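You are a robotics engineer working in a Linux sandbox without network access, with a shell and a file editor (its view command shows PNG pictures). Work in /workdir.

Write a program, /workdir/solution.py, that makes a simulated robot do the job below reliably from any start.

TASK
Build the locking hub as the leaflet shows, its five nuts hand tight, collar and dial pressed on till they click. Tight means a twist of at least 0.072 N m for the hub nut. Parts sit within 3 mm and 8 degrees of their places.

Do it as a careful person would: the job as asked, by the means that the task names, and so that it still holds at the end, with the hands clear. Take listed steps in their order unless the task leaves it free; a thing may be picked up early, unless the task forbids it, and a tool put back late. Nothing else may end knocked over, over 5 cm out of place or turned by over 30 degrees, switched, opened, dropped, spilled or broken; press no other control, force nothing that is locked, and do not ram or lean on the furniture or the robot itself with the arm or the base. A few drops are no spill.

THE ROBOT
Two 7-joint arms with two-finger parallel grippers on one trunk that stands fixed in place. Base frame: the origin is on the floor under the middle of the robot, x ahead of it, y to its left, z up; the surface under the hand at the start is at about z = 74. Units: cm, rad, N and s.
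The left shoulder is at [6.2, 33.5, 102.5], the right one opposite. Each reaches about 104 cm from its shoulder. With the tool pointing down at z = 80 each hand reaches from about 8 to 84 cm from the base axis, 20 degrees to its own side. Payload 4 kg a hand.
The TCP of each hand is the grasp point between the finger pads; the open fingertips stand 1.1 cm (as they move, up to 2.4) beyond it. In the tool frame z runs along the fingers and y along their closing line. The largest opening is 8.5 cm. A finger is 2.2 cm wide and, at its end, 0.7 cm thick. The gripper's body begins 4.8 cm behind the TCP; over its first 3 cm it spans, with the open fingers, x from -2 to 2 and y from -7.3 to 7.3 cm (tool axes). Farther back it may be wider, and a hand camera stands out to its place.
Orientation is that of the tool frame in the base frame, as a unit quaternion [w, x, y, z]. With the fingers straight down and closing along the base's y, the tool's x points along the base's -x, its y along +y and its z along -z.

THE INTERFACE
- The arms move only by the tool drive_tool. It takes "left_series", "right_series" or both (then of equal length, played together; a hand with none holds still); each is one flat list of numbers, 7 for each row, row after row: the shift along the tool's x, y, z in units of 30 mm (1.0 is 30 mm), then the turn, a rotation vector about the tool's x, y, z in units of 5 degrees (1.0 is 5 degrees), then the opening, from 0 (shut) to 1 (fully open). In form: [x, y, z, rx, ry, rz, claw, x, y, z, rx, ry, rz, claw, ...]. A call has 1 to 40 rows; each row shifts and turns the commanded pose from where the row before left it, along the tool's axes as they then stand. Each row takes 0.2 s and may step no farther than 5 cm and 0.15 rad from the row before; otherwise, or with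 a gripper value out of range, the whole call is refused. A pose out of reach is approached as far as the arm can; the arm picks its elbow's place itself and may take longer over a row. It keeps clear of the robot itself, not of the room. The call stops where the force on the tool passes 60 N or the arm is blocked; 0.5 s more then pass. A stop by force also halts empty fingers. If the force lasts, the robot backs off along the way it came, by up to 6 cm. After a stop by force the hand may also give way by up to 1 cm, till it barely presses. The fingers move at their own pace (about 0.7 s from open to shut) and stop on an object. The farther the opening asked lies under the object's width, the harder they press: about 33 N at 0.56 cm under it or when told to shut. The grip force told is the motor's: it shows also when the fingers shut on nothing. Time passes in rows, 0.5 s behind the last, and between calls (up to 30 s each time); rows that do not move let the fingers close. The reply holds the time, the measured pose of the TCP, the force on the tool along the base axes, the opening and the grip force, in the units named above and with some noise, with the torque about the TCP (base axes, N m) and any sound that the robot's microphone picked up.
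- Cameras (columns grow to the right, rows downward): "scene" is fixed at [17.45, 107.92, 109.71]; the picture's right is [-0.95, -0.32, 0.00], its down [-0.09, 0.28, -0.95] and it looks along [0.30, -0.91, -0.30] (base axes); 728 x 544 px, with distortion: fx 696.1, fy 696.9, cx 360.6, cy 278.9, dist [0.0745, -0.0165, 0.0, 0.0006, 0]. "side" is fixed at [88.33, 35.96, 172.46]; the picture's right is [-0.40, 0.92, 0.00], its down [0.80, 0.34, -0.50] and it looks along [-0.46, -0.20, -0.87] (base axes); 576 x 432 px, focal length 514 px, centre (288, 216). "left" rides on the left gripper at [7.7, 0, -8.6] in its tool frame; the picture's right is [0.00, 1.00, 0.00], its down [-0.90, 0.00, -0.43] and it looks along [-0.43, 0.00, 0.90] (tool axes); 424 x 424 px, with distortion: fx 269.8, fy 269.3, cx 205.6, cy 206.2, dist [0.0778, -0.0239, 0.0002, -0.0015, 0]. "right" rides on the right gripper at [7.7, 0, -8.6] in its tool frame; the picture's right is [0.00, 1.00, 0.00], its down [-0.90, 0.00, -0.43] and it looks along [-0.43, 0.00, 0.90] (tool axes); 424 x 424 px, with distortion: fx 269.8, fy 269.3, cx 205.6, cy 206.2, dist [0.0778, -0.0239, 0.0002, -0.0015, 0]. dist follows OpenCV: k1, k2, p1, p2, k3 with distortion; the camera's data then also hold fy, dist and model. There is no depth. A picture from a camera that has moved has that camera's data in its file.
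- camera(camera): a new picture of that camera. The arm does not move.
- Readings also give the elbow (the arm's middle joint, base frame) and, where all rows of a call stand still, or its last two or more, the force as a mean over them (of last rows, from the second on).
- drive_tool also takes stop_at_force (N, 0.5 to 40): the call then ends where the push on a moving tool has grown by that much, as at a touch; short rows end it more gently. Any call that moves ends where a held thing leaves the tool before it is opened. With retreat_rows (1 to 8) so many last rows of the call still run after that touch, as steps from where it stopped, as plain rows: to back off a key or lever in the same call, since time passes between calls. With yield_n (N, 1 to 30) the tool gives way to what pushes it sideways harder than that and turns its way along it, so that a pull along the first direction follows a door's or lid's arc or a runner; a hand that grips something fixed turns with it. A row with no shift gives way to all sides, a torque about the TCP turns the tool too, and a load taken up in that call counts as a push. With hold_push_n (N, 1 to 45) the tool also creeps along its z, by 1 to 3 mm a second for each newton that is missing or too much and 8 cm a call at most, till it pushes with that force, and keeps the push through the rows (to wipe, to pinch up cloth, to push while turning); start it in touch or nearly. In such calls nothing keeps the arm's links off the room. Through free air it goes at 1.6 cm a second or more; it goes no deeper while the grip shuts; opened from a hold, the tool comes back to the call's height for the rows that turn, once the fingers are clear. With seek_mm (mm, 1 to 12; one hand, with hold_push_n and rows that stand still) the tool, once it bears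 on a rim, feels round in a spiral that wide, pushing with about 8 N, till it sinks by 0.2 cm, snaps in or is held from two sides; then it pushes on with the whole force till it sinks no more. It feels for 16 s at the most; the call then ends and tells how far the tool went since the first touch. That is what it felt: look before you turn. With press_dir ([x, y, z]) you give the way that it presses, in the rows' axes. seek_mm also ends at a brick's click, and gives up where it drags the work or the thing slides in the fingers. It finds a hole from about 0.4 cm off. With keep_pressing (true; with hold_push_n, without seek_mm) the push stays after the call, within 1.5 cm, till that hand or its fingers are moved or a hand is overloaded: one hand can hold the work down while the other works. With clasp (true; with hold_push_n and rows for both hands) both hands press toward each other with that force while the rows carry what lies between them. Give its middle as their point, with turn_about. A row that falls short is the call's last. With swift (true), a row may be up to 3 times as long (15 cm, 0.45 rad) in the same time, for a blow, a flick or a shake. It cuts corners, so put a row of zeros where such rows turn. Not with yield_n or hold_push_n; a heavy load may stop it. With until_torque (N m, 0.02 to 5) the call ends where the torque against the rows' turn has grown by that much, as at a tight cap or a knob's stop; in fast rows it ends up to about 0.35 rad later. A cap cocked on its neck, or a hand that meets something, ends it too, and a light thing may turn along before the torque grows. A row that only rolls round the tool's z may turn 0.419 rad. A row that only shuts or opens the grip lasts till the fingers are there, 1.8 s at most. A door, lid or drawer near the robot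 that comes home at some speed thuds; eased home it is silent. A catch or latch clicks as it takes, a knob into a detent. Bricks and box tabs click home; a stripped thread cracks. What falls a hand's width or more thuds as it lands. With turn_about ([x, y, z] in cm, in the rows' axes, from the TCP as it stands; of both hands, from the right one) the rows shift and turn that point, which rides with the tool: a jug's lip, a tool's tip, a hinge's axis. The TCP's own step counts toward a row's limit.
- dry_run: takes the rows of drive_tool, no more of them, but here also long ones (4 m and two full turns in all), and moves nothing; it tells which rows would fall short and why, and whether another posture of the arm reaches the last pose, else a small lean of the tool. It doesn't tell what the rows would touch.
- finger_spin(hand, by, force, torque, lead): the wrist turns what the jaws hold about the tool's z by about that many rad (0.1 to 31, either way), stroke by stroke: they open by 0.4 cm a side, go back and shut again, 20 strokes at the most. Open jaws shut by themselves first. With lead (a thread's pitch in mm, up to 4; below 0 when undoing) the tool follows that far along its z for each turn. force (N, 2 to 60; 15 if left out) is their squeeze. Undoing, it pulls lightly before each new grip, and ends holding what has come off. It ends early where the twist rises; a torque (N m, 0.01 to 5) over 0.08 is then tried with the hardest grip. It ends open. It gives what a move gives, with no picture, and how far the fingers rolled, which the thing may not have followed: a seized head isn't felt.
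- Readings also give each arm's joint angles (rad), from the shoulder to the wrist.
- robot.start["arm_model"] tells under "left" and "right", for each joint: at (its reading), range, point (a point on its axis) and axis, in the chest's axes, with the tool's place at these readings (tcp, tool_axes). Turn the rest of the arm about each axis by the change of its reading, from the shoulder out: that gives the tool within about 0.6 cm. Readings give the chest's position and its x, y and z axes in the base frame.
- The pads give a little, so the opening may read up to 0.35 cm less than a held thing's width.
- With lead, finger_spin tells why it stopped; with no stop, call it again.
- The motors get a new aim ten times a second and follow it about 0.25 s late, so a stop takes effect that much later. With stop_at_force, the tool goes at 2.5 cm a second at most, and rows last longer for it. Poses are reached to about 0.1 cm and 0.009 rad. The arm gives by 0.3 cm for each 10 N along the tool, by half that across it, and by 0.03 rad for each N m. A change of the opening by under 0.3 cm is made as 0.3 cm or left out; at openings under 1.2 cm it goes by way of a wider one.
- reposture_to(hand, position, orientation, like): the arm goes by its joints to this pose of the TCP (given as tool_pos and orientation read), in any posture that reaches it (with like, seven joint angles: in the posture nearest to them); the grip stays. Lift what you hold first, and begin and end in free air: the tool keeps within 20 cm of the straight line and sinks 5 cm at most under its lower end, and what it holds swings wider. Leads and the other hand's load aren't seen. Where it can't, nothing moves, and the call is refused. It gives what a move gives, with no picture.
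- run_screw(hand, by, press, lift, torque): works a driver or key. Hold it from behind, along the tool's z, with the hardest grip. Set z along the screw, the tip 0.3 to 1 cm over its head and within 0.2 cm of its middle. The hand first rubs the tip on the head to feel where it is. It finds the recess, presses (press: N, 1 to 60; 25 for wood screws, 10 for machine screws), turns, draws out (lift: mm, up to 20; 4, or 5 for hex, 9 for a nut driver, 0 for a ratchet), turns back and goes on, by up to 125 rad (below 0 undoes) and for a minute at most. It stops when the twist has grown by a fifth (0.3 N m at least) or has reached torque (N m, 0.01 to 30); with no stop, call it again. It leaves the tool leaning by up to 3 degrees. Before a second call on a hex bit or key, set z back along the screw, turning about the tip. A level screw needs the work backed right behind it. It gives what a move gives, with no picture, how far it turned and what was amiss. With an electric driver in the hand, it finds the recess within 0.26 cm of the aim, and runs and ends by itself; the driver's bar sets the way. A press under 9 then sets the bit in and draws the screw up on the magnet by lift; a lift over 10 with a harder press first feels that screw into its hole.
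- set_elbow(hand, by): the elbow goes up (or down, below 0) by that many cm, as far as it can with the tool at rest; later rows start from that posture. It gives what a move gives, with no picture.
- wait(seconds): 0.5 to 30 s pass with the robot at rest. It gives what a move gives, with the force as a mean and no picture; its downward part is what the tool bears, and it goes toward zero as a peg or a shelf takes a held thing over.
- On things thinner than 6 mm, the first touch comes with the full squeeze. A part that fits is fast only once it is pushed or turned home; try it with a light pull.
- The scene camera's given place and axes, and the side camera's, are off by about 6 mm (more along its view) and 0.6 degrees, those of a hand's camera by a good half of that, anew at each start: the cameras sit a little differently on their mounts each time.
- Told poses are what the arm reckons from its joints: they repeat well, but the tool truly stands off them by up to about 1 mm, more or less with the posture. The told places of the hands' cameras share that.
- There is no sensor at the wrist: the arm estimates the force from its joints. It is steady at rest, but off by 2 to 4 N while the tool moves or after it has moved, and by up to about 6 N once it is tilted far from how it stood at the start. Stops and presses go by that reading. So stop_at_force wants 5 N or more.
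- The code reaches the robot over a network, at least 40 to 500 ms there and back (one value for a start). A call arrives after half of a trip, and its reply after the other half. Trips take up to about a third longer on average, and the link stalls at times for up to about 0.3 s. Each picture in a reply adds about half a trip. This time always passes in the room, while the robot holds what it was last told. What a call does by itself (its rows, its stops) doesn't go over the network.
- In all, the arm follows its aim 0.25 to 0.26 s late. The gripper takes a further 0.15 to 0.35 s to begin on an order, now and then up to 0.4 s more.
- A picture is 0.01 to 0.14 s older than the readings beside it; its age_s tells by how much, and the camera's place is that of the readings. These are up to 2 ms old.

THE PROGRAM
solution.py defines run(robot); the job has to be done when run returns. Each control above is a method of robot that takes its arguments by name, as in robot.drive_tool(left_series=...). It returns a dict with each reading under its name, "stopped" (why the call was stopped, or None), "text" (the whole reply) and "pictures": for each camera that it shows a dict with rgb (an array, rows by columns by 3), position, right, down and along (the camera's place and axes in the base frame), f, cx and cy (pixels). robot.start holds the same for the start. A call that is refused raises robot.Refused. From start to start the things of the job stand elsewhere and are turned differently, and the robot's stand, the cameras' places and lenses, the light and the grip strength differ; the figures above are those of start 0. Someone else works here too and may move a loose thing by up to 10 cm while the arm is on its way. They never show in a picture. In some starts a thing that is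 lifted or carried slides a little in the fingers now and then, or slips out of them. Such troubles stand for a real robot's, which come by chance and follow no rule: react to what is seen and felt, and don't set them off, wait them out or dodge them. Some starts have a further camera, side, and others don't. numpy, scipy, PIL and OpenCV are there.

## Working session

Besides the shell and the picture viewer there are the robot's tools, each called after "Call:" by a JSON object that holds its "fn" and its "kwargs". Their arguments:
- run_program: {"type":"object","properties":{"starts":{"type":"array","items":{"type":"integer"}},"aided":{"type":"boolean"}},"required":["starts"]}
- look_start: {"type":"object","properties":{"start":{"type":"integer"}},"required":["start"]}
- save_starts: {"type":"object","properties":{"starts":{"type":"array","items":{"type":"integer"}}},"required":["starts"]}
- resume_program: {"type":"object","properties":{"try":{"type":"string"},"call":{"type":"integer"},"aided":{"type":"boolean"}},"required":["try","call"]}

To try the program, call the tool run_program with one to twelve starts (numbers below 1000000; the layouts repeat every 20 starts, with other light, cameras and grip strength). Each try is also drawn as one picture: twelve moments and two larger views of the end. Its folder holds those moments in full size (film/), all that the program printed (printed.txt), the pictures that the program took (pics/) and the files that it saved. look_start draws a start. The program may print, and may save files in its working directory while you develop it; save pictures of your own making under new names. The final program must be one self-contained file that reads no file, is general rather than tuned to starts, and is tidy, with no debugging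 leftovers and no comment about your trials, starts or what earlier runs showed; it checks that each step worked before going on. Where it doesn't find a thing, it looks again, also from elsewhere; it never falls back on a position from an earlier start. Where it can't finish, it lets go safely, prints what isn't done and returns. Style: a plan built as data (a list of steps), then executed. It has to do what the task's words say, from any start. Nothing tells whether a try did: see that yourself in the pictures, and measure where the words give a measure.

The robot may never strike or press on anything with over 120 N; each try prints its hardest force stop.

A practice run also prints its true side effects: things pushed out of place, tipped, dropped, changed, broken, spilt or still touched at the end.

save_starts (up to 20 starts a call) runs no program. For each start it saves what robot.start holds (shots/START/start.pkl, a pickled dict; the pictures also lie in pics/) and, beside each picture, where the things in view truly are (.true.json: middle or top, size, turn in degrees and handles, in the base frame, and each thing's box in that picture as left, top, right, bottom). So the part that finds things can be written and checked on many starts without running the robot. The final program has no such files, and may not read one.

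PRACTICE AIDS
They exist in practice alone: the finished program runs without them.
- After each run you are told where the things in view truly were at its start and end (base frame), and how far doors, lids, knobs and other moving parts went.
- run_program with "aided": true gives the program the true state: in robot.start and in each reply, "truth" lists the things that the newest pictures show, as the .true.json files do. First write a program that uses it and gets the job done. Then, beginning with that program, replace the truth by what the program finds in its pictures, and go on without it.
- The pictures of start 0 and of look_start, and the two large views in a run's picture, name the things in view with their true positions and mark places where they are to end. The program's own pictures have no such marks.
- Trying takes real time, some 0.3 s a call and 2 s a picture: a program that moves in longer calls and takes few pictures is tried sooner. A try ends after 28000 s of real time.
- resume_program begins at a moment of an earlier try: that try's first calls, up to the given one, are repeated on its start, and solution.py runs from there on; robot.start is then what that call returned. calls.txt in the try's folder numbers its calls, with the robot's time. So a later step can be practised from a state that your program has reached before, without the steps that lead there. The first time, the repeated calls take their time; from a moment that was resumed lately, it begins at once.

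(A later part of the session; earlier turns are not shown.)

Call:
{"fn": "run_program", "kwargs": {"starts": [126,127,128,129,130,131,132,133,134,135,136,137], "aided": false}}

```text
start 126: the program ran to its end; ended at 1482 s after 488 calls; force stops 0; side effects: none; picture: runs/033_start126/film.png
truly, at the start (base frame, cm): thrust washer middle [57.2, -28.0, 77.2], turned -90.0 degrees; drive gear middle [32.0, 36.6, 75.2], turned -79.0 degrees; clutch ring middle [36.5, 25.0, 74.7], turned 109.0 degrees; hub body middle [51.2, 16.7, 75.7], turned 54.0 degrees; hub cover middle [58.1, 33.0, 74.6], turned 175.0 degrees; stud spacer middle [51.2, -18.6, 77.2], turned -90.0 degrees; stud spacer middle [51.2, -23.6, 77.2], turned -90.0 degrees; stud spacer middle [51.2, -28.6, 77.2], turned -90.0 degrees; stud spacer middle [57.4, -17.4, 77.2], turned -90.0 degrees; stud spacer middle [57.4, -21.8, 77.2], turned -90.0 degrees; retaining collar middle [43.9, 34.3, 74.4], turned 0.0 degrees; hub nut middle [57.5, 0.0, 74.6], turned -37.0 degrees; hub nut middle [34.2, -2.0, 74.6], turned -90.0 degrees; hub nut middle [62.5, -5.7, 74.6], turned -92.0 degrees; hub nut middle [27.2, 11.3, 74.6], turned -68.0 degrees; hub nut middle [28.3, 3.7, 74.6], turned -54.0 degrees
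truly, at the end (base frame, cm): thrust washer middle [47.5, 1.0, 79.4], turned -58.0 degrees; drive gear middle [47.5, 1.0, 80.8], turned -98.0 degrees; clutch ring middle [47.6, 1.0, 81.3], turned 112.0 degrees; hub body middle [47.6, 1.1, 80.9], turned -18.0 degrees; hub cover middle [47.6, 1.0, 83.2], turned 126.0 degrees; stud spacer middle [48.9, 5.3, 84.0], turned -87.0 degrees; stud spacer middle [44.0, -1.6, 84.0], turned -87.0 degrees; stud spacer middle [48.9, -3.1, 84.0], turned -120.0 degrees; stud spacer middle [43.9, 3.6, 84.0], turned -106.0 degrees; stud spacer middle [51.9, 1.1, 84.0], turned -72.0 degrees; retaining collar middle [47.5, 1.0, 82.4], turned -17.0 degrees; hub nut middle [43.9, -1.6, 84.9], turned 174.0 degrees; hub nut middle [43.9, 3.6, 84.9], turned -173.0 degrees; hub nut middle [51.9, 1.0, 84.9], turned -114.0 degrees; hub nut middle [48.9, 5.2, 84.9], turned -103.0 degrees; hub nut middle [48.9, -3.2, 84.9], turned -104.0 degrees
The hub is built.

start 127: the program ran to its end; ended at 1467 s after 462 calls; force stops 0; side effects: none; picture: runs/033_start127/film.png
truly, at the start (base frame, cm): thrust washer middle [65.6, -27.0, 77.2], turned -72.0 degrees; drive gear middle [37.1, -8.0, 75.2], turned 176.0 degrees; clutch ring middle [36.4, 33.8, 74.7], turned 27.0 degrees; hub body middle [58.5, 41.9, 75.7], turned -79.0 degrees; hub cover middle [35.1, 14.4, 74.6], turned -177.0 degrees; stud spacer middle [56.9, -20.0, 77.2], turned -72.0 degrees; stud spacer middle [58.5, -24.8, 77.2], turned -72.0 degrees; stud spacer middle [60.1, -29.5, 77.2], turned -72.0 degrees; stud spacer middle [62.4, -16.9, 77.2], turned -72.0 degrees; stud spacer middle [63.8, -21.1, 77.2], turned -72.0 degrees; retaining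 collar middle [46.9, 19.5, 74.4], turned 76.0 degrees; hub nut middle [63.1, -8.5, 74.6], turned 138.0 degrees; hub nut middle [57.6, -10.1, 74.6], turned 138.0 degrees; hub nut middle [38.5, -22.7, 74.6], turned 55.0 degrees; hub nut middle [36.6, -31.0, 74.6], turned 4.0 degrees; hub nut middle [42.2, -42.0, 74.6], turned 178.0 degrees
truly, at the end (base frame, cm): thrust washer middle [52.5, 1.0, 79.4], turned -60.0 degrees; drive gear middle [52.5, 1.0, 80.8], turned 149.0 degrees; clutch ring middle [52.4, 1.0, 81.3], turned 7.0 degrees; hub body middle [52.5, 1.0, 80.9], turned -90.0 degrees; hub cover middle [52.5, 1.0, 83.2], turned -163.0 degrees; stud spacer middle [48.9, 3.7, 84.0], turned -21.0 degrees; stud spacer middle [49.0, -1.5, 84.0], turned -37.0 degrees; stud spacer middle [53.8, -3.1, 84.0], turned -37.0 degrees; stud spacer middle [56.9, 1.0, 84.0], turned -36.0 degrees; stud spacer middle [53.8, 5.2, 84.0], turned -22.0 degrees; retaining collar middle [52.5, 1.0, 82.4], turned 80.0 degrees; hub nut middle [53.9, 5.2, 84.9], turned -116.0 degrees; hub nut middle [48.9, -1.6, 84.9], turned -66.0 degrees; hub nut middle [56.9, 1.0, 84.9], turned 66.0 degrees; hub nut middle [53.9, -3.2, 84.9], turned 64.0 degrees; hub nut middle [48.9, 3.6, 84.9], turned -174.0 degrees
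The hub is built.

start 128: the program ran to its end; ended at 1617 s after 490 calls; force stops 0; side effects: none; picture: runs/033_start128/film.png
truly, at the start (base frame, cm): thrust washer middle [49.8, -21.2, 77.2], turned -107.0 degrees; drive gear middle [31.5, 21.4, 75.2], turned 85.0 degrees; clutch ring middle [35.4, 4.9, 74.7], turned -75.0 degrees; hub body middle [51.4, 26.6, 75.7], turned -71.0 degrees; hub cover middle [53.3, 51.4, 74.6], turned 164.0 degrees; stud spacer middle [46.8, -10.4, 77.2], turned -107.0 degrees; stud spacer middle [45.4, -15.2, 77.2], turned -107.0 degrees; stud spacer middle [43.9, -20.0, 77.2], turned -107.0 degrees; stud spacer middle [53.1, -11.1, 77.2], turned -107.0 degrees; stud spacer middle [51.8, -15.3, 77.2], turned -107.0 degrees; retaining collar middle [35.2, 54.2, 74.4], turned -159.0 degrees; hub nut middle [27.9, 7.1, 74.6], turned -128.0 degrees; hub nut middle [65.8, 2.1, 74.6], turned 49.0 degrees; hub nut middle [27.8, -17.1, 74.6], turned -163.0 degrees; hub nut middle [27.8, -5.9, 74.6], turned -68.0 degrees; hub nut middle [36.8, -2.0, 74.6], turned -81.0 degrees
truly, at the end (base frame, cm): thrust washer middle [47.5, 11.0, 79.4], turned -120.0 degrees; drive gear middle [47.5, 11.0, 80.8], turned 100.0 degrees; clutch ring middle [47.5, 11.1, 81.3], turned -14.0 degrees; hub body middle [47.5, 11.0, 80.9], turned -162.0 degrees; hub cover middle [47.5, 11.0, 83.2], turned 126.0 degrees; stud spacer middle [48.8, 15.2, 84.0], turned -140.0 degrees; stud spacer middle [51.9, 11.0, 84.0], turned -122.0 degrees; stud spacer middle [48.9, 6.9, 84.0], turned -140.0 degrees; stud spacer middle [44.0, 8.4, 84.0], turned -108.0 degrees; stud spacer middle [43.9, 13.7, 84.0], turned -108.0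 degrees; retaining collar middle [47.5, 11.0, 82.4], turned 159.0 degrees; hub nut middle [48.9, 15.2, 84.9], turned -89.0 degrees; hub nut middle [43.9, 8.4, 84.9], turned 89.0 degrees; hub nut middle [48.9, 6.8, 84.9], turned -173.0 degrees; hub nut middle [43.9, 13.6, 84.9], turned -116.0 degrees; hub nut middle [51.9, 11.0, 84.9], turned -116.0 degrees
retaining collar onto the shaft, till it clicks: the retaining collar is not where it was seen
The hub is built.

start 129: the program ran to its end; ended at 1456 s after 458 calls; force stops 0; side effects: none; picture: runs/033_start129/film.png
truly, at the start (base frame, cm): thrust washer middle [55.8, -23.1, 77.2], turned -68.0 degrees; drive gear middle [55.8, 9.7, 75.2], turned 99.0 degrees; clutch ring middle [51.5, 20.5, 74.7], turned 157.0 degrees; hub body middle [44.0, 32.7, 75.7], turned 93.0 degrees; hub cover middle [29.2, 20.3, 74.6], turned -14.0 degrees; stud spacer middle [46.7, -16.6, 77.2], turned -68.0 degrees; stud spacer middle [48.6, -21.2, 77.2], turned -68.0 degrees; stud spacer middle [50.4, -25.8, 77.2], turned -68.0 degrees; stud spacer middle [52.0, -13.1, 77.2], turned -68.0 degrees; stud spacer middle [53.6, -17.2, 77.2], turned -68.0 degrees; retaining collar middle [22.5, 8.9, 74.4], turned 26.0 degrees; hub nut middle [29.1, -8.3, 74.6], turned 62.0 degrees; hub nut middle [36.2, -28.2, 74.6], turned 158.0 degrees; hub nut middle [35.0, -35.7, 74.6], turned -120.0 degrees; hub nut middle [26.8, -0.4, 74.6], turned 127.0 degrees; hub nut middle [51.3, -34.2, 74.6], turned -28.0 degrees
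truly, at the end (base frame, cm): thrust washer middle [42.5, 1.1, 79.4], turned -47.0 degrees; drive gear middle [42.5, 1.0, 80.8], turned 81.0 degrees; clutch ring middle [42.5, 1.0, 81.3], turned 161.0 degrees; hub body middle [42.5, 1.0, 80.9], turned 54.0 degrees; hub cover middle [42.5, 1.0, 83.2], turned -18.0 degrees; stud spacer middle [38.9, 3.6, 84.0], turned -71.0 degrees; stud spacer middle [46.9, 1.1, 84.0], turned -35.0 degrees; stud spacer middle [43.9, -3.1, 84.0], turned -36.0 degrees; stud spacer middle [43.9, 5.2, 84.0], turned -54.0 degrees; stud spacer middle [38.9, -1.6, 84.0], turned -54.0 degrees; retaining collar middle [42.5, 1.0, 82.4], turned 64.0 degrees; hub nut middle [46.9, 1.0, 84.9], turned 9.0 degrees; hub nut middle [43.9, -3.2, 84.9], turned -170.0 degrees; hub nut middle [38.9, -1.6, 84.9], turned -109.0 degrees; hub nut middle [38.9, 3.6, 84.9], turned 70.0 degrees; hub nut middle [43.9, 5.2, 84.9], turned 8.0 degrees
The hub is built.

start 130: the program ran to its end; ended at 1767 s after 569 calls; force stops 0; side effects: none; picture: runs/033_start130/film.png
truly, at the start (base frame, cm): thrust washer middle [49.9, -21.7, 77.2], turned -96.0 degrees; drive gear middle [33.0, -1.3, 75.2], turned -166.0 degrees; clutch ring middle [31.3, 40.5, 74.7], turned -67.0 degrees; hub body middle [42.7, 26.3, 75.7], turned -38.0 degrees; hub cover middle [51.7, 42.1, 74.6], turned -6.0 degrees; stud spacer middle [45.0, -11.7, 77.2], turned -96.0 degrees; stud spacer middle [44.5, -16.7, 77.2], turned -96.0 degrees; stud spacer middle [43.9, -21.6, 77.2], turned -96.0 degrees; stud spacer middle [51.3, -11.2, 77.2], turned -96.0 degrees; stud spacer middle [50.8, -15.5, 77.2], turned -96.0 degrees; retaining collar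 middle [29.5, 31.9, 74.4], turned -16.0 degrees; hub nut middle [27.9, -26.6, 74.6], turned 164.0 degrees; hub nut middle [32.1, 6.0, 74.6], turned 95.0 degrees; hub nut middle [57.8, 11.3, 74.6], turned 75.0 degrees; hub nut middle [25.5, 5.2, 74.6], turned 60.0 degrees; hub nut middle [53.1, 8.3, 74.6], turned -19.0 degrees
truly, at the end (base frame, cm): thrust washer middle [42.5, 11.0, 79.4], turned -120.0 degrees; drive gear middle [42.5, 11.0, 80.8], turned -157.0 degrees; clutch ring middle [42.6, 11.0, 81.3], turned -153.0 degrees; hub body middle [42.5, 10.9, 80.9], turned -18.0 degrees; hub cover middle [42.5, 11.0, 83.2], turned -18.0 degrees; stud spacer middle [43.8, 15.2, 84.0], turned -139.0 degrees; stud spacer middle [46.9, 11.0, 84.0], turned -120.0 degrees; stud spacer middle [43.8, 6.8, 84.0], turned -138.0 degrees; stud spacer middle [38.9, 8.4, 84.0], turned -107.0 degrees; stud spacer middle [38.9, 13.6, 84.0], turned -108.0 degrees; retaining collar middle [42.5, 11.0, 82.4], turned -65.0 degrees; hub nut middle [43.9, 15.2, 84.9], turned -149.0 degrees; hub nut middle [43.9, 6.8, 84.9], turned 78.0 degrees; hub nut middle [38.9, 13.6, 84.9], turned 92.0 degrees; hub nut middle [46.9, 11.0, 84.9], turned 91.0 degrees; hub nut middle [38.9, 8.4, 84.9], turned 31.0 degrees
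clutch ring onto the gear: the clutch ring is not where it was seen
dial into the cover, till it clicks: the hub dial has slid in the fingers
The hub is built.

start 131: the program ran to its end; ended at 1433 s after 461 calls; force stops 0; side effects: none; picture: runs/033_start131/film.png
truly, at the start (base frame, cm): thrust washer middle [47.2, -25.8, 77.2], turned -78.0 degrees; drive gear middle [31.8, 36.7, 75.2], turned 18.0 degrees; clutch ring middle [33.0, 21.1, 74.7], turned 66.0 degrees; hub body middle [45.3, 21.0, 75.7], turned -91.0 degrees; hub cover middle [48.0, 42.9, 74.6], turned -147.0 degrees; stud spacer middle [39.4, -17.8, 77.2], turned -78.0 degrees; stud spacer middle [40.4, -22.7, 77.2], turned -78.0 degrees; stud spacer middle [41.5, -27.6, 77.2], turned -78.0 degrees; stud spacer middle [45.2, -15.4, 77.2], turned -78.0 degrees; stud spacer middle [46.1, -19.7, 77.2], turned -78.0 degrees; retaining collar middle [28.5, 44.7, 74.4], turned -31.0 degrees; hub nut middle [27.5, 6.7, 74.6], turned -57.0 degrees; hub nut middle [25.2, -0.9, 74.6], turned -175.0 degrees; hub nut middle [29.7, -17.7, 74.6], turned 17.0 degrees; hub nut middle [30.5, -36.0, 74.6], turned -147.0 degrees; hub nut middle [23.2, 9.8, 74.6], turned -100.0 degrees
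truly, at the end (base frame, cm): thrust washer middle [42.5, 1.0, 79.4], turned -57.0 degrees; drive gear middle [42.5, 1.0, 80.8], turned -2.0 degrees; clutch ring middle [42.5, 1.0, 81.3], turned 81.0 degrees; hub body middle [42.6, 1.0, 80.9], turned -90.0 degrees; hub cover middle [42.5, 1.1, 83.2], turned -162.0 degrees; stud spacer middle [39.0, 3.6, 84.0], turned -87.0 degrees; stud spacer middle [46.8, 1.0, 84.0], turned -72.0 degrees; stud spacer middle [43.8, -3.1, 84.0], turned 13.0 degrees; stud spacer middle [38.9, -1.6, 84.0], turned -86.0 degrees; stud spacer middle [43.8, 5.2, 84.0], turned -72.0 degrees; retaining collar middle [42.5, 1.0, 82.4], turned -75.0 degrees; hub nut middle [43.9, -3.2, 84.9], turned -104.0 degrees; hub nut middle [46.9, 1.0, 84.9], turned 125.0 degrees; hub nut middle [38.9, 3.6, 84.9], turned 6.0 degrees; hub nut middle [43.9, 5.2, 84.9], turned -115.0 degrees; hub nut middle [38.9, -1.6, 84.9], turned -163.0 degrees
The hub is built.

start 132: the program ran to its end; ended at 1424 s after 462 calls; force stops 0; side effects: none; picture: runs/033_start132/film.png
truly, at the start (base frame, cm): thrust washer middle [62.5, -21.3, 77.2], turned -75.0 degrees; drive gear middle [40.8, -12.7, 75.2], turned 48.0 degrees; clutch ring middle [30.4, 13.5, 74.7], turned 137.0 degrees; hub body middle [63.8, 14.1, 75.7], turned -81.0 degrees; hub cover middle [50.8, 35.5, 74.6], turned 146.0 degrees; stud spacer middle [54.3, -13.8, 77.2], turned -75.0 degrees; stud spacer middle [55.6, -18.6, 77.2], turned -75.0 degrees; stud spacer middle [56.9, -23.4, 77.2], turned -75.0 degrees; stud spacer middle [60.0, -11.0, 77.2], turned -75.0 degrees; stud spacer middle [61.1, -15.3, 77.2], turned -75.0 degrees; retaining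 collar middle [36.5, 38.9, 74.4], turned 47.0 degrees; hub nut middle [48.3, 17.8, 74.6], turned -93.0 degrees; hub nut middle [70.6, -28.0, 74.6], turned 111.0 degrees; hub nut middle [39.5, -21.2, 74.6], turned 104.0 degrees; hub nut middle [44.2, -25.8, 74.6], turned 114.0 degrees; hub nut middle [41.5, -1.6, 74.6], turned 119.0 degrees
truly, at the end (base frame, cm): thrust washer middle [52.5, 1.0, 79.4], turned -58.0 degrees; drive gear middle [52.5, 1.0, 80.8], turned 32.0 degrees; clutch ring middle [52.6, 1.0, 81.3], turned 164.0 degrees; hub body middle [52.6, 1.0, 80.9], turned -90.0 degrees; hub cover middle [52.5, 1.0, 83.2], turned 125.0 degrees; stud spacer middle [53.8, 5.2, 84.0], turned -106.0 degrees; stud spacer middle [56.9, 1.0, 84.0], turned -87.0 degrees; stud spacer middle [53.9, -3.2, 84.0], turned -106.0 degrees; stud spacer middle [48.9, -1.6, 84.0], turned -121.0 degrees; stud spacer middle [48.9, 3.6, 84.0], turned -72.0 degrees; retaining collar middle [52.5, 1.0, 82.4], turned 18.0 degrees; hub nut middle [48.9, 3.6, 84.9], turned 154.0 degrees; hub nut middle [53.9, 5.2, 84.9], turned 125.0 degrees; hub nut middle [56.9, 1.0, 84.9], turned 65.0 degrees; hub nut middle [53.9, -3.2, 84.9], turned 126.0 degrees; hub nut middle [48.9, -1.6, 84.9], turned 77.0 degrees
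The hub is built.

start 133: the program ran to its end; ended at 1465 s after 477 calls; force stops 0; side effects: none; picture: runs/033_start133/film.png
truly, at the start (base frame, cm): thrust washer middle [56.0, -24.0, 77.2], turned -97.0 degrees; drive gear middle [42.7, 17.8, 75.2], turned -62.0 degrees; clutch ring middle [49.4, 35.9, 74.7], turned -95.0 degrees; hub body middle [60.0, 23.0, 75.7], turned 24.0 degrees; hub cover middle [63.1, 45.0, 74.6], turned 83.0 degrees; stud spacer middle [51.2, -14.0, 77.2], turned -97.0 degrees; stud spacer middle [50.6, -18.9, 77.2], turned -97.0 degrees; stud spacer middle [50.0, -23.9, 77.2], turned -97.0 degrees; stud spacer middle [57.5, -13.5, 77.2], turned -97.0 degrees; stud spacer middle [56.9, -17.9, 77.2], turned -97.0 degrees; retaining collar middle [47.8, 26.5, 74.4], turned -169.0 degrees; hub nut middle [36.3, 10.5, 74.6], turned 89.0 degrees; hub nut middle [39.3, -2.2, 74.6], turned 11.0 degrees; hub nut middle [69.8, -28.6, 74.6], turned -145.0 degrees; hub nut middle [39.9, -7.5, 74.6], turned 78.0 degrees; hub nut middle [62.3, -3.3, 74.6], turned 166.0 degrees
truly, at the end (base frame, cm): thrust washer middle [52.5, 6.0, 79.4], turned -21.0 degrees; drive gear middle [52.5, 6.0, 80.8], turned -82.0 degrees; clutch ring middle [52.5, 6.0, 81.3], turned -115.0 degrees; hub body middle [52.4, 6.0, 80.9], turned -18.0 degrees; hub cover middle [52.5, 6.0, 83.2], turned 54.0 degrees; stud spacer middle [48.9, 8.6, 84.0], turned -37.0 degrees; stud spacer middle [53.8, 1.8, 84.0], turned -2.0 degrees; stud spacer middle [49.0, 3.4, 84.0], turned -17.0 degrees; stud spacer middle [53.9, 10.2, 84.0], turned -20.0 degrees; stud spacer middle [56.8, 6.0, 84.0], turned -37.0 degrees; retaining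 collar middle [52.5, 6.0, 82.4], turned -177.0 degrees; hub nut middle [53.9, 10.2, 84.9], turned 88.0 degrees; hub nut middle [48.9, 8.6, 84.9], turned -55.0 degrees; hub nut middle [53.9, 1.8, 84.9], turned -116.0 degrees; hub nut middle [56.9, 6.0, 84.9], turned 65.0 degrees; hub nut middle [48.9, 3.4, 84.9], turned 93.0 degrees
The hub is built.

start 134: the program ran to its end; ended at 1524 s after 491 calls; force stops 0; side effects: none; picture: runs/033_start134/film.png
truly, at the start (base frame, cm): thrust washer middle [52.7, -19.7, 77.2], turned -67.0 degrees; drive gear middle [30.4, 17.6, 75.2], turned 103.0 degrees; clutch ring middle [34.7, 47.3, 74.7], turned -172.0 degrees; hub body middle [45.1, 25.4, 75.7], turned 168.0 degrees; hub cover middle [60.5, 56.1, 74.6], turned -112.0 degrees; stud spacer middle [43.5, -13.4, 77.2], turned -67.0 degrees; stud spacer middle [45.4, -18.0, 77.2], turned -67.0 degrees; stud spacer middle [47.4, -22.6, 77.2], turned -67.0 degrees; stud spacer middle [48.7, -9.8, 77.2], turned -67.0 degrees; stud spacer middle [50.4, -13.9, 77.2], turned -67.0 degrees; retaining collar middle [45.6, 39.2, 74.4], turned 20.0 degrees; hub nut middle [33.4, 10.0, 74.6], turned -54.0 degrees; hub nut middle [44.6, -34.5, 74.6], turned 122.0 degrees; hub nut middle [38.2, -30.1, 74.6], turned 147.0 degrees; hub nut middle [57.2, 10.6, 74.6], turned 29.0 degrees; hub nut middle [70.0, -24.5, 74.6], turned 23.0 degrees
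truly, at the end (base frame, cm): thrust washer middle [47.5, 11.1, 79.4], turned -58.0 degrees; drive gear middle [47.5, 11.0, 80.8], turned 118.0 degrees; clutch ring middle [47.5, 11.0, 81.3], turned 146.0 degrees; hub body middle [47.5, 11.0, 80.9], turned -162.0 degrees; hub cover middle [47.5, 11.0, 83.2], turned -162.0 degrees; stud spacer middle [43.9, 13.6, 84.0], turned -72.0 degrees; stud spacer middle [51.9, 11.1, 84.0], turned -73.0 degrees; stud spacer middle [43.9, 8.5, 84.0], turned -36.0 degrees; stud spacer middle [48.9, 15.2, 84.0], turned -72.0 degrees; stud spacer middle [48.8, 6.9, 84.0], turned -72.0 degrees; retaining collar middle [47.5, 11.0, 82.4], turned -2.0 degrees; hub nut middle [48.9, 6.8, 84.9], turned -28.0 degrees; hub nut middle [43.9, 13.6, 84.9], turned 125.0 degrees; hub nut middle [51.9, 11.0, 84.9], turned 127.0 degrees; hub nut middle [43.9, 8.4, 84.9], turned -67.0 degrees; hub nut middle [48.9, 15.2, 84.9], turned 5.0 degrees
The hub is built.

start 135: the program ran to its end; ended at 1701 s after 523 calls; force stops 0; side effects: none; picture: runs/033_start135/film.png
truly, at the start (base frame, cm): thrust washer middle [59.1, -21.7, 77.2], turned -99.0 degrees; drive gear middle [30.6, 13.9, 75.2], turned -64.0 degrees; clutch ring middle [32.3, 1.7, 74.7], turned -83.0 degrees; hub body middle [39.4, 29.9, 75.7], turned -104.0 degrees; hub cover middle [44.0, 53.2, 74.6], turned 165.0 degrees; stud spacer middle [54.6, -11.5, 77.2], turned -99.0 degrees; stud spacer middle [53.8, -16.5, 77.2], turned -99.0 degrees; stud spacer middle [53.1, -21.4, 77.2], turned -99.0 degrees; stud spacer middle [60.9, -11.3, 77.2], turned -99.0 degrees; stud spacer middle [60.2, -15.6, 77.2], turned -99.0 degrees; retaining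 collar middle [62.2, 20.8, 74.4], turned 121.0 degrees; hub nut middle [40.2, -7.4, 74.6], turned 85.0 degrees; hub nut middle [58.6, 9.0, 74.6], turned -126.0 degrees; hub nut middle [35.4, -4.9, 74.6], turned 37.0 degrees; hub nut middle [46.0, -7.6, 74.6], turned -28.0 degrees; hub nut middle [26.7, -20.3, 74.6], turned 170.0 degrees
truly, at the end (base frame, cm): thrust washer middle [47.5, 6.0, 79.4], turned -58.0 degrees; drive gear middle [47.5, 6.1, 80.8], turned -33.0 degrees; clutch ring middle [47.5, 6.1, 81.3], turned -65.0 degrees; hub body middle [47.5, 6.1, 80.9], turned -90.0 degrees; hub cover middle [47.4, 6.0, 83.2], turned 126.0 degrees; stud spacer middle [43.9, 8.7, 84.0], turned -71.0 degrees; stud spacer middle [51.9, 6.0, 84.0], turned -69.0 degrees; stud spacer middle [48.8, 1.8, 84.0], turned -72.0 degrees; stud spacer middle [48.9, 10.3, 84.0], turned -71.0 degrees; stud spacer middle [44.0, 3.5, 84.0], turned -74.0 degrees; retaining collar middle [47.5, 6.0, 82.4], turned 114.0 degrees; hub nut middle [51.9, 6.0, 84.9], turned 67.0 degrees; hub nut middle [43.9, 3.4, 84.9], turned 22.0 degrees; hub nut middle [48.9, 1.8, 84.9], turned 5.0 degrees; hub nut middle [48.9, 10.2, 84.9], turned 64.0 degrees; hub nut middle [43.9, 8.6, 84.9], turned 124.0 degrees
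dial into the cover, till it clicks: the hub dial has left the fingers
The hub is built.

start 136: the program ran to its end; ended at 1471 s after 462 calls; force stops 0; side effects: none; picture: runs/033_start136/film.png
truly, at the start (base frame, cm): thrust washer middle [66.0, -13.2, 77.2], turned -73.0 degrees; drive gear middle [39.3, 5.8, 75.2], turned -86.0 degrees; clutch ring middle [45.3, 29.9, 74.7], turned 35.0 degrees; hub body middle [60.5, 26.0, 75.7], turned 11.0 degrees; hub cover middle [41.9, 44.1, 74.6], turned -16.0 degrees; stud spacer middle [57.5, -6.0, 77.2], turned -73.0 degrees; stud spacer middle [59.0, -10.8, 77.2], turned -73.0 degrees; stud spacer middle [60.5, -15.5, 77.2], turned -73.0 degrees; stud spacer middle [63.1, -3.0, 77.2], turned -73.0 degrees; stud spacer middle [64.4, -7.2, 77.2], turned -73.0 degrees; retaining collar middle [40.7, 15.3, 74.4], turned 150.0 degrees; hub nut middle [41.1, -33.2, 74.6], turned 53.0 degrees; hub nut middle [40.8, -21.3, 74.6], turned 21.0 degrees; hub nut middle [50.7, -3.4, 74.6], turned 77.0 degrees; hub nut middle [36.9, 27.4, 74.6], turned -134.0 degrees; hub nut middle [32.0, 21.1, 74.6], turned 179.0 degrees
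truly, at the end (base frame, cm): thrust washer middle [52.5, 11.0, 79.4], turned -58.0 degrees; drive gear middle [52.5, 11.0, 80.8], turned -60.0 degrees; clutch ring middle [52.5, 10.9, 81.3], turned 27.0 degrees; hub body middle [52.5, 11.0, 80.9], turned -18.0 degrees; hub cover middle [52.5, 11.1, 83.2], turned -18.0 degrees; stud spacer middle [53.9, 15.2, 84.0], turned -57.0 degrees; stud spacer middle [56.8, 11.0, 84.0], turned -37.0 degrees; stud spacer middle [48.9, 8.5, 84.0], turned -36.0 degrees; stud spacer middle [48.9, 13.6, 84.0], turned -73.0 degrees; stud spacer middle [53.9, 6.9, 84.0], turned -70.0 degrees; retaining collar middle [52.5, 11.0, 82.4], turned 27.0 degrees; hub nut middle [53.9, 6.8, 84.9], turned 66.0 degrees; hub nut middle [53.9, 15.2, 84.9], turned 3.0 degrees; hub nut middle [56.9, 11.0, 84.9], turned -176.0 degrees; hub nut middle [48.9, 13.6, 84.9], turned -151.0 degrees; hub nut middle [48.9, 8.4, 84.9], turned 149.0 degrees
The hub is built.

start 137: the program ran to its end; ended at 1521 s after 468 calls; force stops 0; side effects: none; picture: runs/033_start137/film.png
truly, at the start (base frame, cm): thrust washer middle [48.5, -16.7, 77.2], turned -91.0 degrees; drive gear middle [43.0, 45.7, 75.2], turned 132.0 degrees; clutch ring middle [33.5, 17.7, 74.7], turned -15.0 degrees; hub body middle [51.7, 25.7, 75.7], turned -13.0 degrees; hub cover middle [63.0, 45.5, 74.6], turned -169.0 degrees; stud spacer middle [42.7, -7.2, 77.2], turned -91.0 degrees; stud spacer middle [42.6, -12.2, 77.2], turned -91.0 degrees; stud spacer middle [42.5, -17.2, 77.2], turned -91.0 degrees; stud spacer middle [49.0, -6.1, 77.2], turned -91.0 degrees; stud spacer middle [48.9, -10.5, 77.2], turned -91.0 degrees; retaining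 collar middle [31.3, 42.9, 74.4], turned -173.0 degrees; hub nut middle [33.8, 4.5, 74.6], turned -150.0 degrees; hub nut middle [31.6, -16.6, 74.6], turned -132.0 degrees; hub nut middle [28.3, -0.9, 74.6], turned 32.0 degrees; hub nut middle [33.5, -0.4, 74.6], turned 168.0 degrees; hub nut middle [37.8, -23.7, 74.6], turned -162.0 degrees
truly, at the end (base frame, cm): thrust washer middle [47.5, 6.0, 79.4], turned -27.0 degrees; drive gear middle [47.5, 6.0, 80.8], turned 102.0 degrees; clutch ring middle [47.6, 6.0, 81.3], turned 12.0 degrees; hub body middle [47.5, 6.0, 80.9], turned -18.0 degrees; hub cover middle [47.5, 6.1, 83.2], turned -162.0 degrees; stud spacer middle [48.9, 1.9, 84.0], turned -4.0 degrees; stud spacer middle [48.9, 10.3, 84.0], turned -23.0 degrees; stud spacer middle [51.9, 6.1, 84.0], turned -21.0 degrees; stud spacer middle [43.9, 8.6, 84.0], turned -37.0 degrees; stud spacer middle [44.0, 3.5, 84.0], turned -37.0 degrees; retaining collar middle [47.5, 6.0, 82.4], turned 156.0 degrees; hub nut middle [43.9, 3.4, 84.9], turned -149.0 degrees; hub nut middle [43.9, 8.6, 84.9], turned -175.0 degrees; hub nut middle [48.9, 1.8, 84.9], turned 7.0 degrees; hub nut middle [48.9, 10.2, 84.9], turned -174.0 degrees; hub nut middle [51.9, 6.0, 84.9], turned -174.0 degrees
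The hub is built.
```

```bash
cd /workdir && for s in 126 130 135; do echo == $s; ls runs/033_start$s; ls runs/033_start$s/film; ls runs/033_start$s/pics | grep png | tail -5; cat runs/033_start$s/printed.txt; done; tail -45 runs/033_start135/calls.txt | cut -c1-220
```

```text
== 126
calls.txt
film
film.png
pics
printed.txt
solution.py
00_0s.png
01_45s.png
02_73s.png
03_125s.png
04_159s.png
05_225s.png
06_285s.png
07_395s.png
08_582s.png
09_964s.png
10_1218s.png
11_1482s.png
514_right.png
517_right.png
519_right.png
526_right.png
535_right.png
The hub is built.
== 130
calls.txt
film
film.png
pics
printed.txt
solution.py
00_0s.png
01_50s.png
02_102s.png
03_149s.png
04_234s.png
05_332s.png
06_423s.png
07_635s.png
08_1028s.png
09_1306s.png
10_1591s.png
11_1767s.png
601_right.png
604_right.png
606_right.png
613_right.png
621_right.png
clutch ring onto the gear: the clutch ring is not where it was seen
dial into the cover, till it clicks: the hub dial has slid in the fingers
The hub is built.
== 135
calls.txt
film
film.png
pics
printed.txt
solution.py
00_0s.png
01_41s.png
02_79s.png
03_134s.png
04_186s.png
05_262s.png
06_412s.png
07_670s.png
08_966s.png
09_1228s.png
10_1520s.png
11_1701s.png
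557_right.png
560_right.png
562_right.png
569_right.png
578_right.png
dial into the cover, till it clicks: the hub dial has left the fingers
The hub is built.
479 1586.0 s camera
480 1588.2 s drive_tool
481 1588.5 s camera
482 1595.1 s drive_tool
483 1595.3 s camera
484 1602.0 s drive_tool
485 1606.4 s drive_tool
486 1606.7 s camera
487 1610.1 s drive_tool
488 1610.4 s camera
489 1613.7 s drive_tool
490 1614.0 s camera
491 1617.4 s drive_tool
492 1617.7 s camera
493 1652.1 s drive_tool
494 1652.5 s camera
495 1654.4 s drive_tool
496 1655.8 s drive_tool
497 1656.1 s camera
498 1658.9 s drive_tool
499 1660.5 s drive_tool
500 1661.9 s drive_tool
501 1662.2 s camera
502 1664.6 s drive_tool
503 1667.3 s drive_tool
504 1667.6 s camera
505 1669.4 s drive_tool
506 1669.7 s camera
507 1671.4 s drive_tool
508 1672.8 s drive_tool
509 1674.4 s drive_tool
510 1676.1 s drive_tool
511 1677.9 s drive_tool
512 1679.8 s drive_tool
513 1680.1 s camera
514 1682.6 s drive_tool
515 1684.7 s drive_tool
516 1686.1 s drive_tool
517 1689.1 s drive_tool
518 1690.8 s drive_tool
519 1692.0 s drive_tool
520 1693.8 s drive_tool
521 1694.2 s camera
522 1696.0 s drive_tool
523 1701.0 s drive_tool
```

View /workdir/runs/033_start135/film.png

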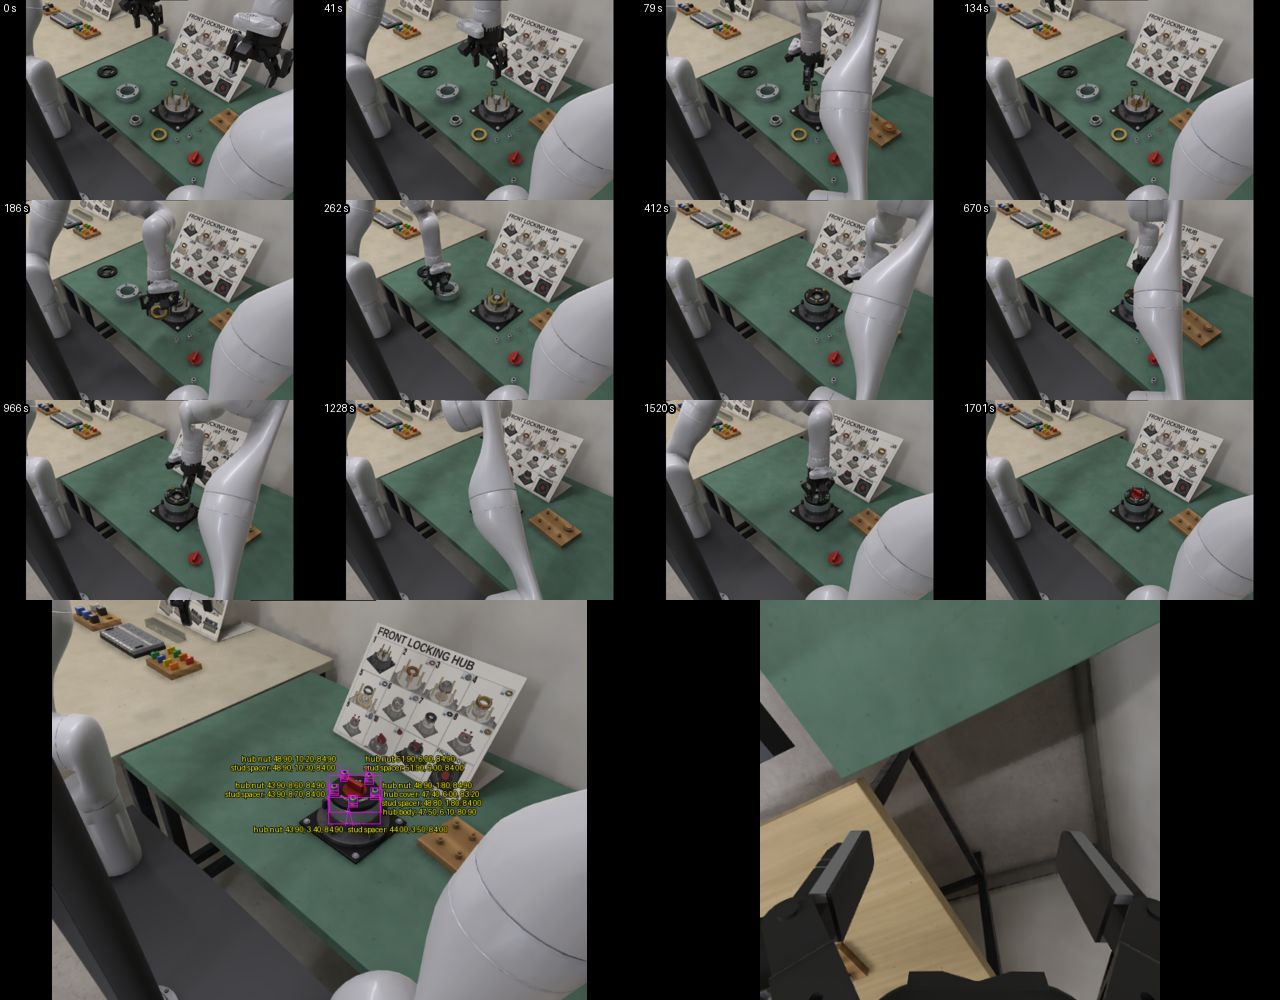

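```bash
cd /workdir && sed -n 1330,1686p solution.py
```

```text
        """Measures an upright thing from close by, unless the hub hides it; tells by how much its place was off."""
        before = thing.pose
        pictures = [] if lean_of(before) else [hand.look().behind(self.bench.hub.solids, hand.hub)]
        if best_views(pictures, thing.solids, before, 1):
            pose, share = locate(thing.part, pictures, before, span)
            if share < 0.42:
                self.bench.doubts.append(before[:2])
                raise Trouble(f"the {thing.part.name} is not where it was seen")
            thing.pose = make_pose(pose[:2], before[2], pose[5])
        return thing.pose[:2] - before[:2]

    def see_held(self, hand):
        """Measures how the part lies in the fingers, also if it has slid in them."""
        part, picture = hand.part, hand.look()
        spread = [0.2, 0.1, 0.05, 0.005, 0.04, 0.1 * bool(part.period)]
        held, share = fit([picture.within(hand.pose)], part.solids, hand.held, spread)
        if share < 0.45:
            slides = itertools.product((0.0, -0.3, 0.3, -0.6, 0.6), (0.0, -0.3, -0.6), (0.0, -0.15, 0.15))
            held, share = max((fit([picture.within(hand.pose)], part.solids, hand.held + [x, 0, z, 0, lean, 0], spread)
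                               for x, z, lean in slides), key=lambda each: each[1] - 0.1 * length(each[0] - hand.held))
        if share < 0.35:
            raise Trouble(f"the {part.name} is not seen between the fingers")
        hand.held = held
        sunk = -held[2] - fingertip(part.width) - max(part.grip[3], 0.08)
        if abs(held[0] - part.grip[0]) > (0.3 if part is NUT else 0.5) or sunk > 0.3 or lean_of(held) > 0.15:
            raise Trouble(f"the {part.name} has slid in the fingers")
        return picture.without(part.solids, compose(hand.pose, held))

    def see_seated(self, hand, step, slack):
        """Looks down on the hub, from a second side if need be, to see the part within `slack` of its seat."""
        part, hub = step.part, self.bench.hub
        hand.opening = FULL_GAP
        place = compose(hand.hub, step.site)[:2]
        for roll in (1.3, 0.0):
            self.travel(hand, make_pose(place, TABLE + 16.5, hand.easy_yaw(place, roll)))
            picture = hand.look()
            base, _ = fit([picture], hub.solids, hand.hub, [0.1, 0.1, 0.03, 0, 0, 0.005], reaches=(2.5, 1.5, 1.5))
            seat = compose(base, raised(step.site, part.heights[2]))
            pose, share = locate(part, [picture.behind(hub.solids, base)], seat, 0.0, (0.03, 0.03, 0.3, 0.02, 0.02))
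            if share > (0.28 if part is GEAR else 0.45) and pose[2] < seat[2] + slack:
                return
        raise Trouble(f"the {part.name} is not seen on its seat")

    def examine(self, step, place, span):
        """The step's part as close pictures from four sides show it, within `span` of a place and however
        it lies. What a wide search finds is looked at again."""
        part, pictures = step.part, []
        hand = min(self.hands, key=lambda hand: abs(length(place[:2] - hand.shoulder[:2]) - 44))
        self.make_room(hand, place)
        hand.opening = FULL_GAP
        height = place[2] + max(7.0 + 0.8 * span, 2 * part.radius + 3)
        for roll in np.array([2.1, 0.7, -0.7, -2.1]) + 0.2 * math.sin(self.surveys):
            yaw = hand.easy_yaw(place, roll)
            pose = make_pose(place[:2] - polar(0.3 * span, yaw), height, yaw)
            if hand.reaches(pose):
                self.travel(hand, pose, hover=True)
                pictures.append(hand.look())
        if not pictures:
            return Thing(part.solids, make_pose(place), part, 0.0)
        things = [Thing(self.bench.hub.solids, hand.hub), *self.bench.others]
        thing = search_lost(part, pictures, things, place, span, compose(hand.hub, raised(step.site, part.heights[2])))
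        return self.examine(step, part.middle(thing.pose), 2.0) if span > 8 and thing.trust > 1.25 else thing

    def hunt(self, step, known):
        """Examines the new and the unexplained patches, then the things that a part may have fallen on.
        A doubtful find counts only if there is no better one."""
        bench, part, doubtful = self.bench, step.part, []
        known = [thing for thing in known if thing.part is part and thing.trust <= 1]
        new = [thing for thing in bench.others if thing.part is part and not thing.post
               and all(length(thing.pose[:2] - old.pose[:2]) > 0.7 for old in known)]
        bench.others = [thing for thing in bench.others if thing not in new]
        places = [(thing.pose[:3], 1.5 + part.radius) for thing in new]
        places += [(with_z(patch.mean(0), TABLE), min(np.ptp(patch, axis=0).max() / 2, 4.0) + 2.5)
                   for patch in bench.strays[:5] if len(patch) > 10 * part.radius]
        places += [(bench.hub.pose[:3] + [0, 0, 5.0], 13.0)]
        places += [(thing.pose[:3], 11.0 if thing is bench.rack else 4.0 + thing.part.radius) for thing in bench.others
                   if thing is bench.rack or thing.part in (BODY, COVER, RING, GEAR, DIAL)]
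        for place, span in places:
            if bench.lacks(part):
                thing = self.examine(step, place, span)
                (bench.others if thing.trust > 1.48 else doubtful).append(thing)
        if bench.lacks(part) and any(thing.trust > 1.32 for thing in doubtful):
            bench.others.append(max(doubtful, key=lambda thing: thing.trust))

    # ---- handling

    def reach_for(self, things):
        """Brings the open fingers round one of these things; tells for which grasp."""
        grasp = best_grasp(self.bench, things, self.hands, -1.5 if things and things[0].trust <= 1 else 0.15)
        hand, thing = grasp.hand, grasp.thing
        self.make_room(hand, thing.pose)
        hand.opening = grasp.opening
        self.travel(hand, grasp.approach(4.0), hover=True)
        self.inspect(hand, thing, 1.0)
        grasp = best_grasp(self.bench, [thing], [hand], 0.15)
        hand.opening = grasp.opening
        self.travel(hand, grasp.approach(2.0))
        hand.move(grasp.approach(0.4), touch=8)
        grasp.pose[:2] += self.inspect(hand, thing, 0.16)
        hand.move(grasp.pose, step=0.4, touch=8)
        if hand.pose[2] > grasp.pose[2] + 0.25:
            raise Trouble(f"the fingers met something beside the {thing.part.name}")
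        return grasp

    def pick(self, grasp):
        hand, part = grasp.hand, grasp.thing.part
        hand.grip(0.0)
        hand.part, hand.width, hand.held = part, hand.gap, compose(invert(hand.pose), grasp.thing.pose)
        self.bench.take(grasp.thing)
        if not min(part.width, grasp.width) - 0.45 < hand.gap < grasp.width + 0.35:
            hand.width = math.inf
            raise Trouble(f"the fingers shut to {hand.gap:.1f} cm, which does not fit the {part.name}")
        hand.move(raised(hand.pose, 1.5), step=0.5)
        if grasp.held is not None:
            hand.held = np.r_[hand.held[0], grasp.held[1], hand.held[2], grasp.held[3:]]
            self.see_held(hand)

    def draw_out(self, grasp):
        """Draws a part that has no room for the fingers out of its corner; tells about where to."""
        hand = grasp.hand
        self.bench.take(grasp.thing)
        hand.move(raised(hand.pose, -1.0), step=0.1, touch=6)
        bear_down = [hand.row(hand.pose, hand.pose)] * 4
        hand.drive(bear_down + hand.rows_between(hand.pose, hand.pose + np.r_[grasp.draw, 0, 0, 0], 0.3), hold_push_n=8)
        hand.move(raised(hand.pose, 1.5))
        return grasp.thing.pose[:3] + grasp.draw

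    def let_go(self, hand):
        """Opens the fingers a little and draws them back along their length."""
        part, hand.part = hand.part, None
        hand.grip(max(hand.gap, part.width) + 0.7)
        hand.move(part.clear_of(hand.pose))

    def set_down(self, hand):
        """Puts the hand's load down on a bare place; tells where."""
        pose = self.bench.landing(hand)
        place = hand.part.middle(compose(pose, hand.held))
        self.travel(hand, raised(pose, 1.5))
        hand.move(raised(pose, -0.8), step=0.2, touch=7)
        self.let_go(hand)
        if lean_of(pose) > 0.6:
            hand.straighten()
        return place

    def fetch(self, step):
        """Ends with the part in a proper grasp; on the way it is moved to more room or stood up if need be."""
        for _ in range(6):
            grasp = self.reach_for(self.bench.loose(step.part))
            if grasp.draw is None:
                self.pick(grasp)
                if grasp.held is not None:
                    return grasp.hand
                thing = self.examine(step, self.set_down(grasp.hand), 2.0 + 1.1 * step.part.radius)
            else:
                thing = self.examine(step, self.draw_out(grasp), 4.0 + step.part.radius)
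            if thing.trust < 1.4:
                raise Trouble(f"the {step.part.name} is not where it was set down")
            self.bench.others.append(thing)
        raise Trouble(f"the {step.part.name} does not come to stand upright")

    def offer(self, hand, step, nudge=(0.0, 0.0)):
        """Holds the part just over its mate, in line with it; one for a stud is carried round the open bore.
        Returns the hand's pose that would seat it."""
        part = step.part
        entry, _, seat = part.heights
        site = step.site_near(hand.easy_yaw(hand.hub, 1.3) + hand.held[5] - hand.hub[5] + 0.6 * (part is NUT))

        def hand_pose(hub, height):
            held = hand.held * [1, 1, 1, 0, 0, 1] if part is NUT else hand.held
            return compose(compose(hub, site + [*nudge, height, 0, 0, 0]), invert(held))

        self.make_room(hand, hand.hub)
        self.travel(hand, hand_pose(hand.hub, STUD_TOP + 2.0), pivot=hand.hub if site[:2].any() else None)
        self.see_held(hand)
        hand.move(hand_pose(hand.hub, entry + 1.2), touch=8)
        picture = self.see_held(hand)
        hub, _ = fit([picture], self.bench.hub.solids, hand.hub, [0.1, 0.1, 0.1, 0, 0, 0.005], reaches=(2.5, 1.5, 1.5))
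        hand.move(hand_pose(hub, entry + 0.6), step=0.3, touch=8)
        hand.move(hand_pose(hub, entry + 0.2), step=0.2, touch=8)
        return hand_pose(hub, seat)

    def lower(self, hand, target):
        """Slides the part down over its mate, and feels for the way where it catches."""
        hand.move(target, step=0.2, touch=10)
        for _ in range(3):
            if hand.pose[2] < target[2] + 0.3:
                return
            hand.stand(3, hold_push_n=8, seek_mm=3)
            hand.move(raised(hand.pose, target[2] - hand.pose[2]), step=0.2, touch=10)
        raise Trouble(f"the {hand.part.name} does not slide down")

    def press_home(self, hand, step):
        """Presses on the part with both fingertips, harder and harder, till it clicks."""
        gap, height = step.part.pressed
        site = step.site_near(hand.easy_yaw(hand.hub, 1.3) - hand.hub[5])
        on_top = compose(hand.hub, raised(site, step.part.heights[2] + height + fingertip(gap)))
        self.make_room(hand, hand.hub)
        hand.opening = gap
        self.travel(hand, raised(on_top, 4.5))
        for force, pace in ((25, 0.2), (40, 0.2), (40, 0.5)):
            if "snap" in self.sounds:
                break
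            hand.move(raised(on_top, 1.2), touch=8)
            hand.move(raised(on_top, 0.5), step=0.3, touch=8)
            hand.move(raised(on_top, -4.0), step=pace, touch=force)
            hand.move(raised(hand.pose, 1.8), step=0.5)
        hand.move(raised(hand.pose, 1.5))
        if "snap" not in self.sounds:
            raise Trouble("no click was heard")

    def start_nut(self, hand, step):
        """Turns the nut on the stud's tip, without letting go, till it holds against a light pull."""
        entry, _, seat = NUT.heights
        for nudge in [(0.0, 0.0)] * 2 + list(polar(0.12, 2 * FIFTH * np.arange(5))):
            seated = self.offer(hand, step, nudge)
            hand.move(raised(seated, entry - seat - 1.2), step=0.08, touch=6)
            height = hand.pose[2] - seated[2]
            if 0.4 < height < 1.2:
                nut = compose(raised(seated, height - 0.08), hand.held * [1, 1, 0, 0, 0, 0])
                hand.move(compose(spun(nut, -1.2), hand.held * [-1, -1, 0, 0, 0, 0]))
                hand.move(raised(hand.pose, 1.5), step=0.1, touch=7)
                if hand.pose[2] < nut[2] + 0.35:
                    hand.part = None
                    return
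        raise Trouble("the nut does not take the thread")

    def tighten(self, hand):
        """Screws the nut down till a fresh grip, at the full twist, no longer turns it."""
        seated = TABLE + NUT.heights[2] + NUT.grip[3] + fingertip(NUT.width)
        for _ in range(7):
            tight = hand.spin(20, NUT_TORQUE) and float(hand.reply["fingers rolled"]) < 0.5
            if tight or hand.pose[2] < seated - 0.3 or hand.gap < 1.0:
                break
        hand.move(raised(hand.pose, 2.5))
        if not tight:
            raise Trouble("the nut did not come tight")

    def free_hands(self):
        for hand in self.hands:
            try:
                if hand.part and abs(hand.gap - hand.width) < 0.4:
                    self.set_down(hand)
            finally:
                if hand.part:
                    self.let_go(hand)
            hand.rise(TABLE + 18)
            hand.straighten()

    def recover(self, step):
        """Frees the hands, looks the table over afresh and hunts for the step's part if it has gone astray."""
        self.free_hands()
        if step.part:
            known = self.bench.others
            self.bench.update(self.survey())
            self.hunt(step, known)


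# ----------------------------------------------------------------------------- steps

def find_things(job, step):
    """Looks the table over, and measures the hub's place with each hand."""
    pictures = job.survey()
    hub = search_hub(pictures)
    if hub is None:
        raise Trouble("the hub is not in sight")
    job.bench = Bench(hub)
    for hand in job.hands[::-1]:
        job.calibrate(hand, hub)
    job.bench.hub.pose = np.mean([hand.hub for hand in job.hands], 0)
    job.bench.update(pictures)


def slide_on(job, step):
    """Slides a part over the shaft or the studs, sees that it has settled, and presses it home if it clicks on."""
    _, release, seat = step.part.heights
    there = job.bench.on_mate(step)
    if there:
        job.bench.take(there)
    else:
        hand = job.fetch(step)
        job.sounds.clear()
        job.lower(hand, raised(job.offer(hand, step), release - seat))
        job.let_go(hand)
        job.see_seated(hand, step, 0.45)
    if step.part.pressed:
        job.press_home(job.hand, step)
        job.see_seated(job.hand, step, 0.3)
    job.bench.build(step)


def screw_on(job, step):
    """Starts a nut on its stud, screws it down hand tight and sees that it is down."""
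    there = job.bench.on_mate(step)
    if there:
        job.reach_for([there])
        job.bench.take(there)
    else:
        job.start_nut(job.fetch(step), step)
    job.tighten(job.hand)
    job.see_seated(job.hand, step, 0.35)
    job.bench.build(step)


@dataclass(frozen=True, eq=False)
class Step:
    title: str
    action: object
    part: Part = None
    site: np.ndarray = None     # in the hub's frame

    def site_near(self, yaw):
        """The site, turned as near to this yaw as the studs or the dial's bar allow."""
        period = math.pi if self.part is DIAL else FIFTH
        return spun(self.site, period * round((yaw - self.site[5]) / period))


ON_SHAFT, ON_STUD = make_pose((0.0, 0.0), 0.0), [make_pose(stud, 0.0) for stud in STUDS]
PLAN = [
    Step("find the hub and the parts", find_things),
    Step("thrust washer onto the shaft", slide_on, WASHER, ON_SHAFT),
    Step("drive gear onto the shaft", slide_on, GEAR, ON_SHAFT),
    Step("clutch ring onto the gear", slide_on, RING, ON_SHAFT),
    Step("retaining collar onto the shaft, till it clicks", slide_on, COLLAR, ON_SHAFT),
    Step("hub body over the studs", slide_on, BODY, ON_SHAFT),
    Step("hub cover over the studs", slide_on, COVER, ON_SHAFT),
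    *[Step(f"spacer onto stud {k + 1}", slide_on, SPACER, ON_STUD[k]) for k in range(5)],
    *[Step(f"nut onto stud {k + 1}, hand tight", screw_on, NUT, ON_STUD[k]) for k in (0, 2, 4, 1, 3)],
    Step("dial into the cover, till it clicks", slide_on, DIAL, spun(ON_SHAFT, math.pi / 2)),
]


def carry_out(job, step):
    """Tells whether the step got done. Whatever goes wrong, the next attempt begins with a fresh look."""
    job.sounds.clear()
    for attempt in range(ATTEMPTS):
        try:
            if attempt:
                job.recover(step)
            step.action(job, step)
            return True
        except Exception as trouble:
            print(f"{step.title}: {trouble}")
    return False


def run(robot):
    job = Job(robot)
    left = list(PLAN)
    while left and carry_out(job, left[0]):
        left.pop(0)
    try:
        job.free_hands()
        for hand in job.hands:
            job.park(hand)
    except (Trouble, robot.Refused) as trouble:
        print(f"clear the hands: {trouble}")
    print("Not done: " + "; ".join(step.title for step in left) if left else "The hub is built.")
```

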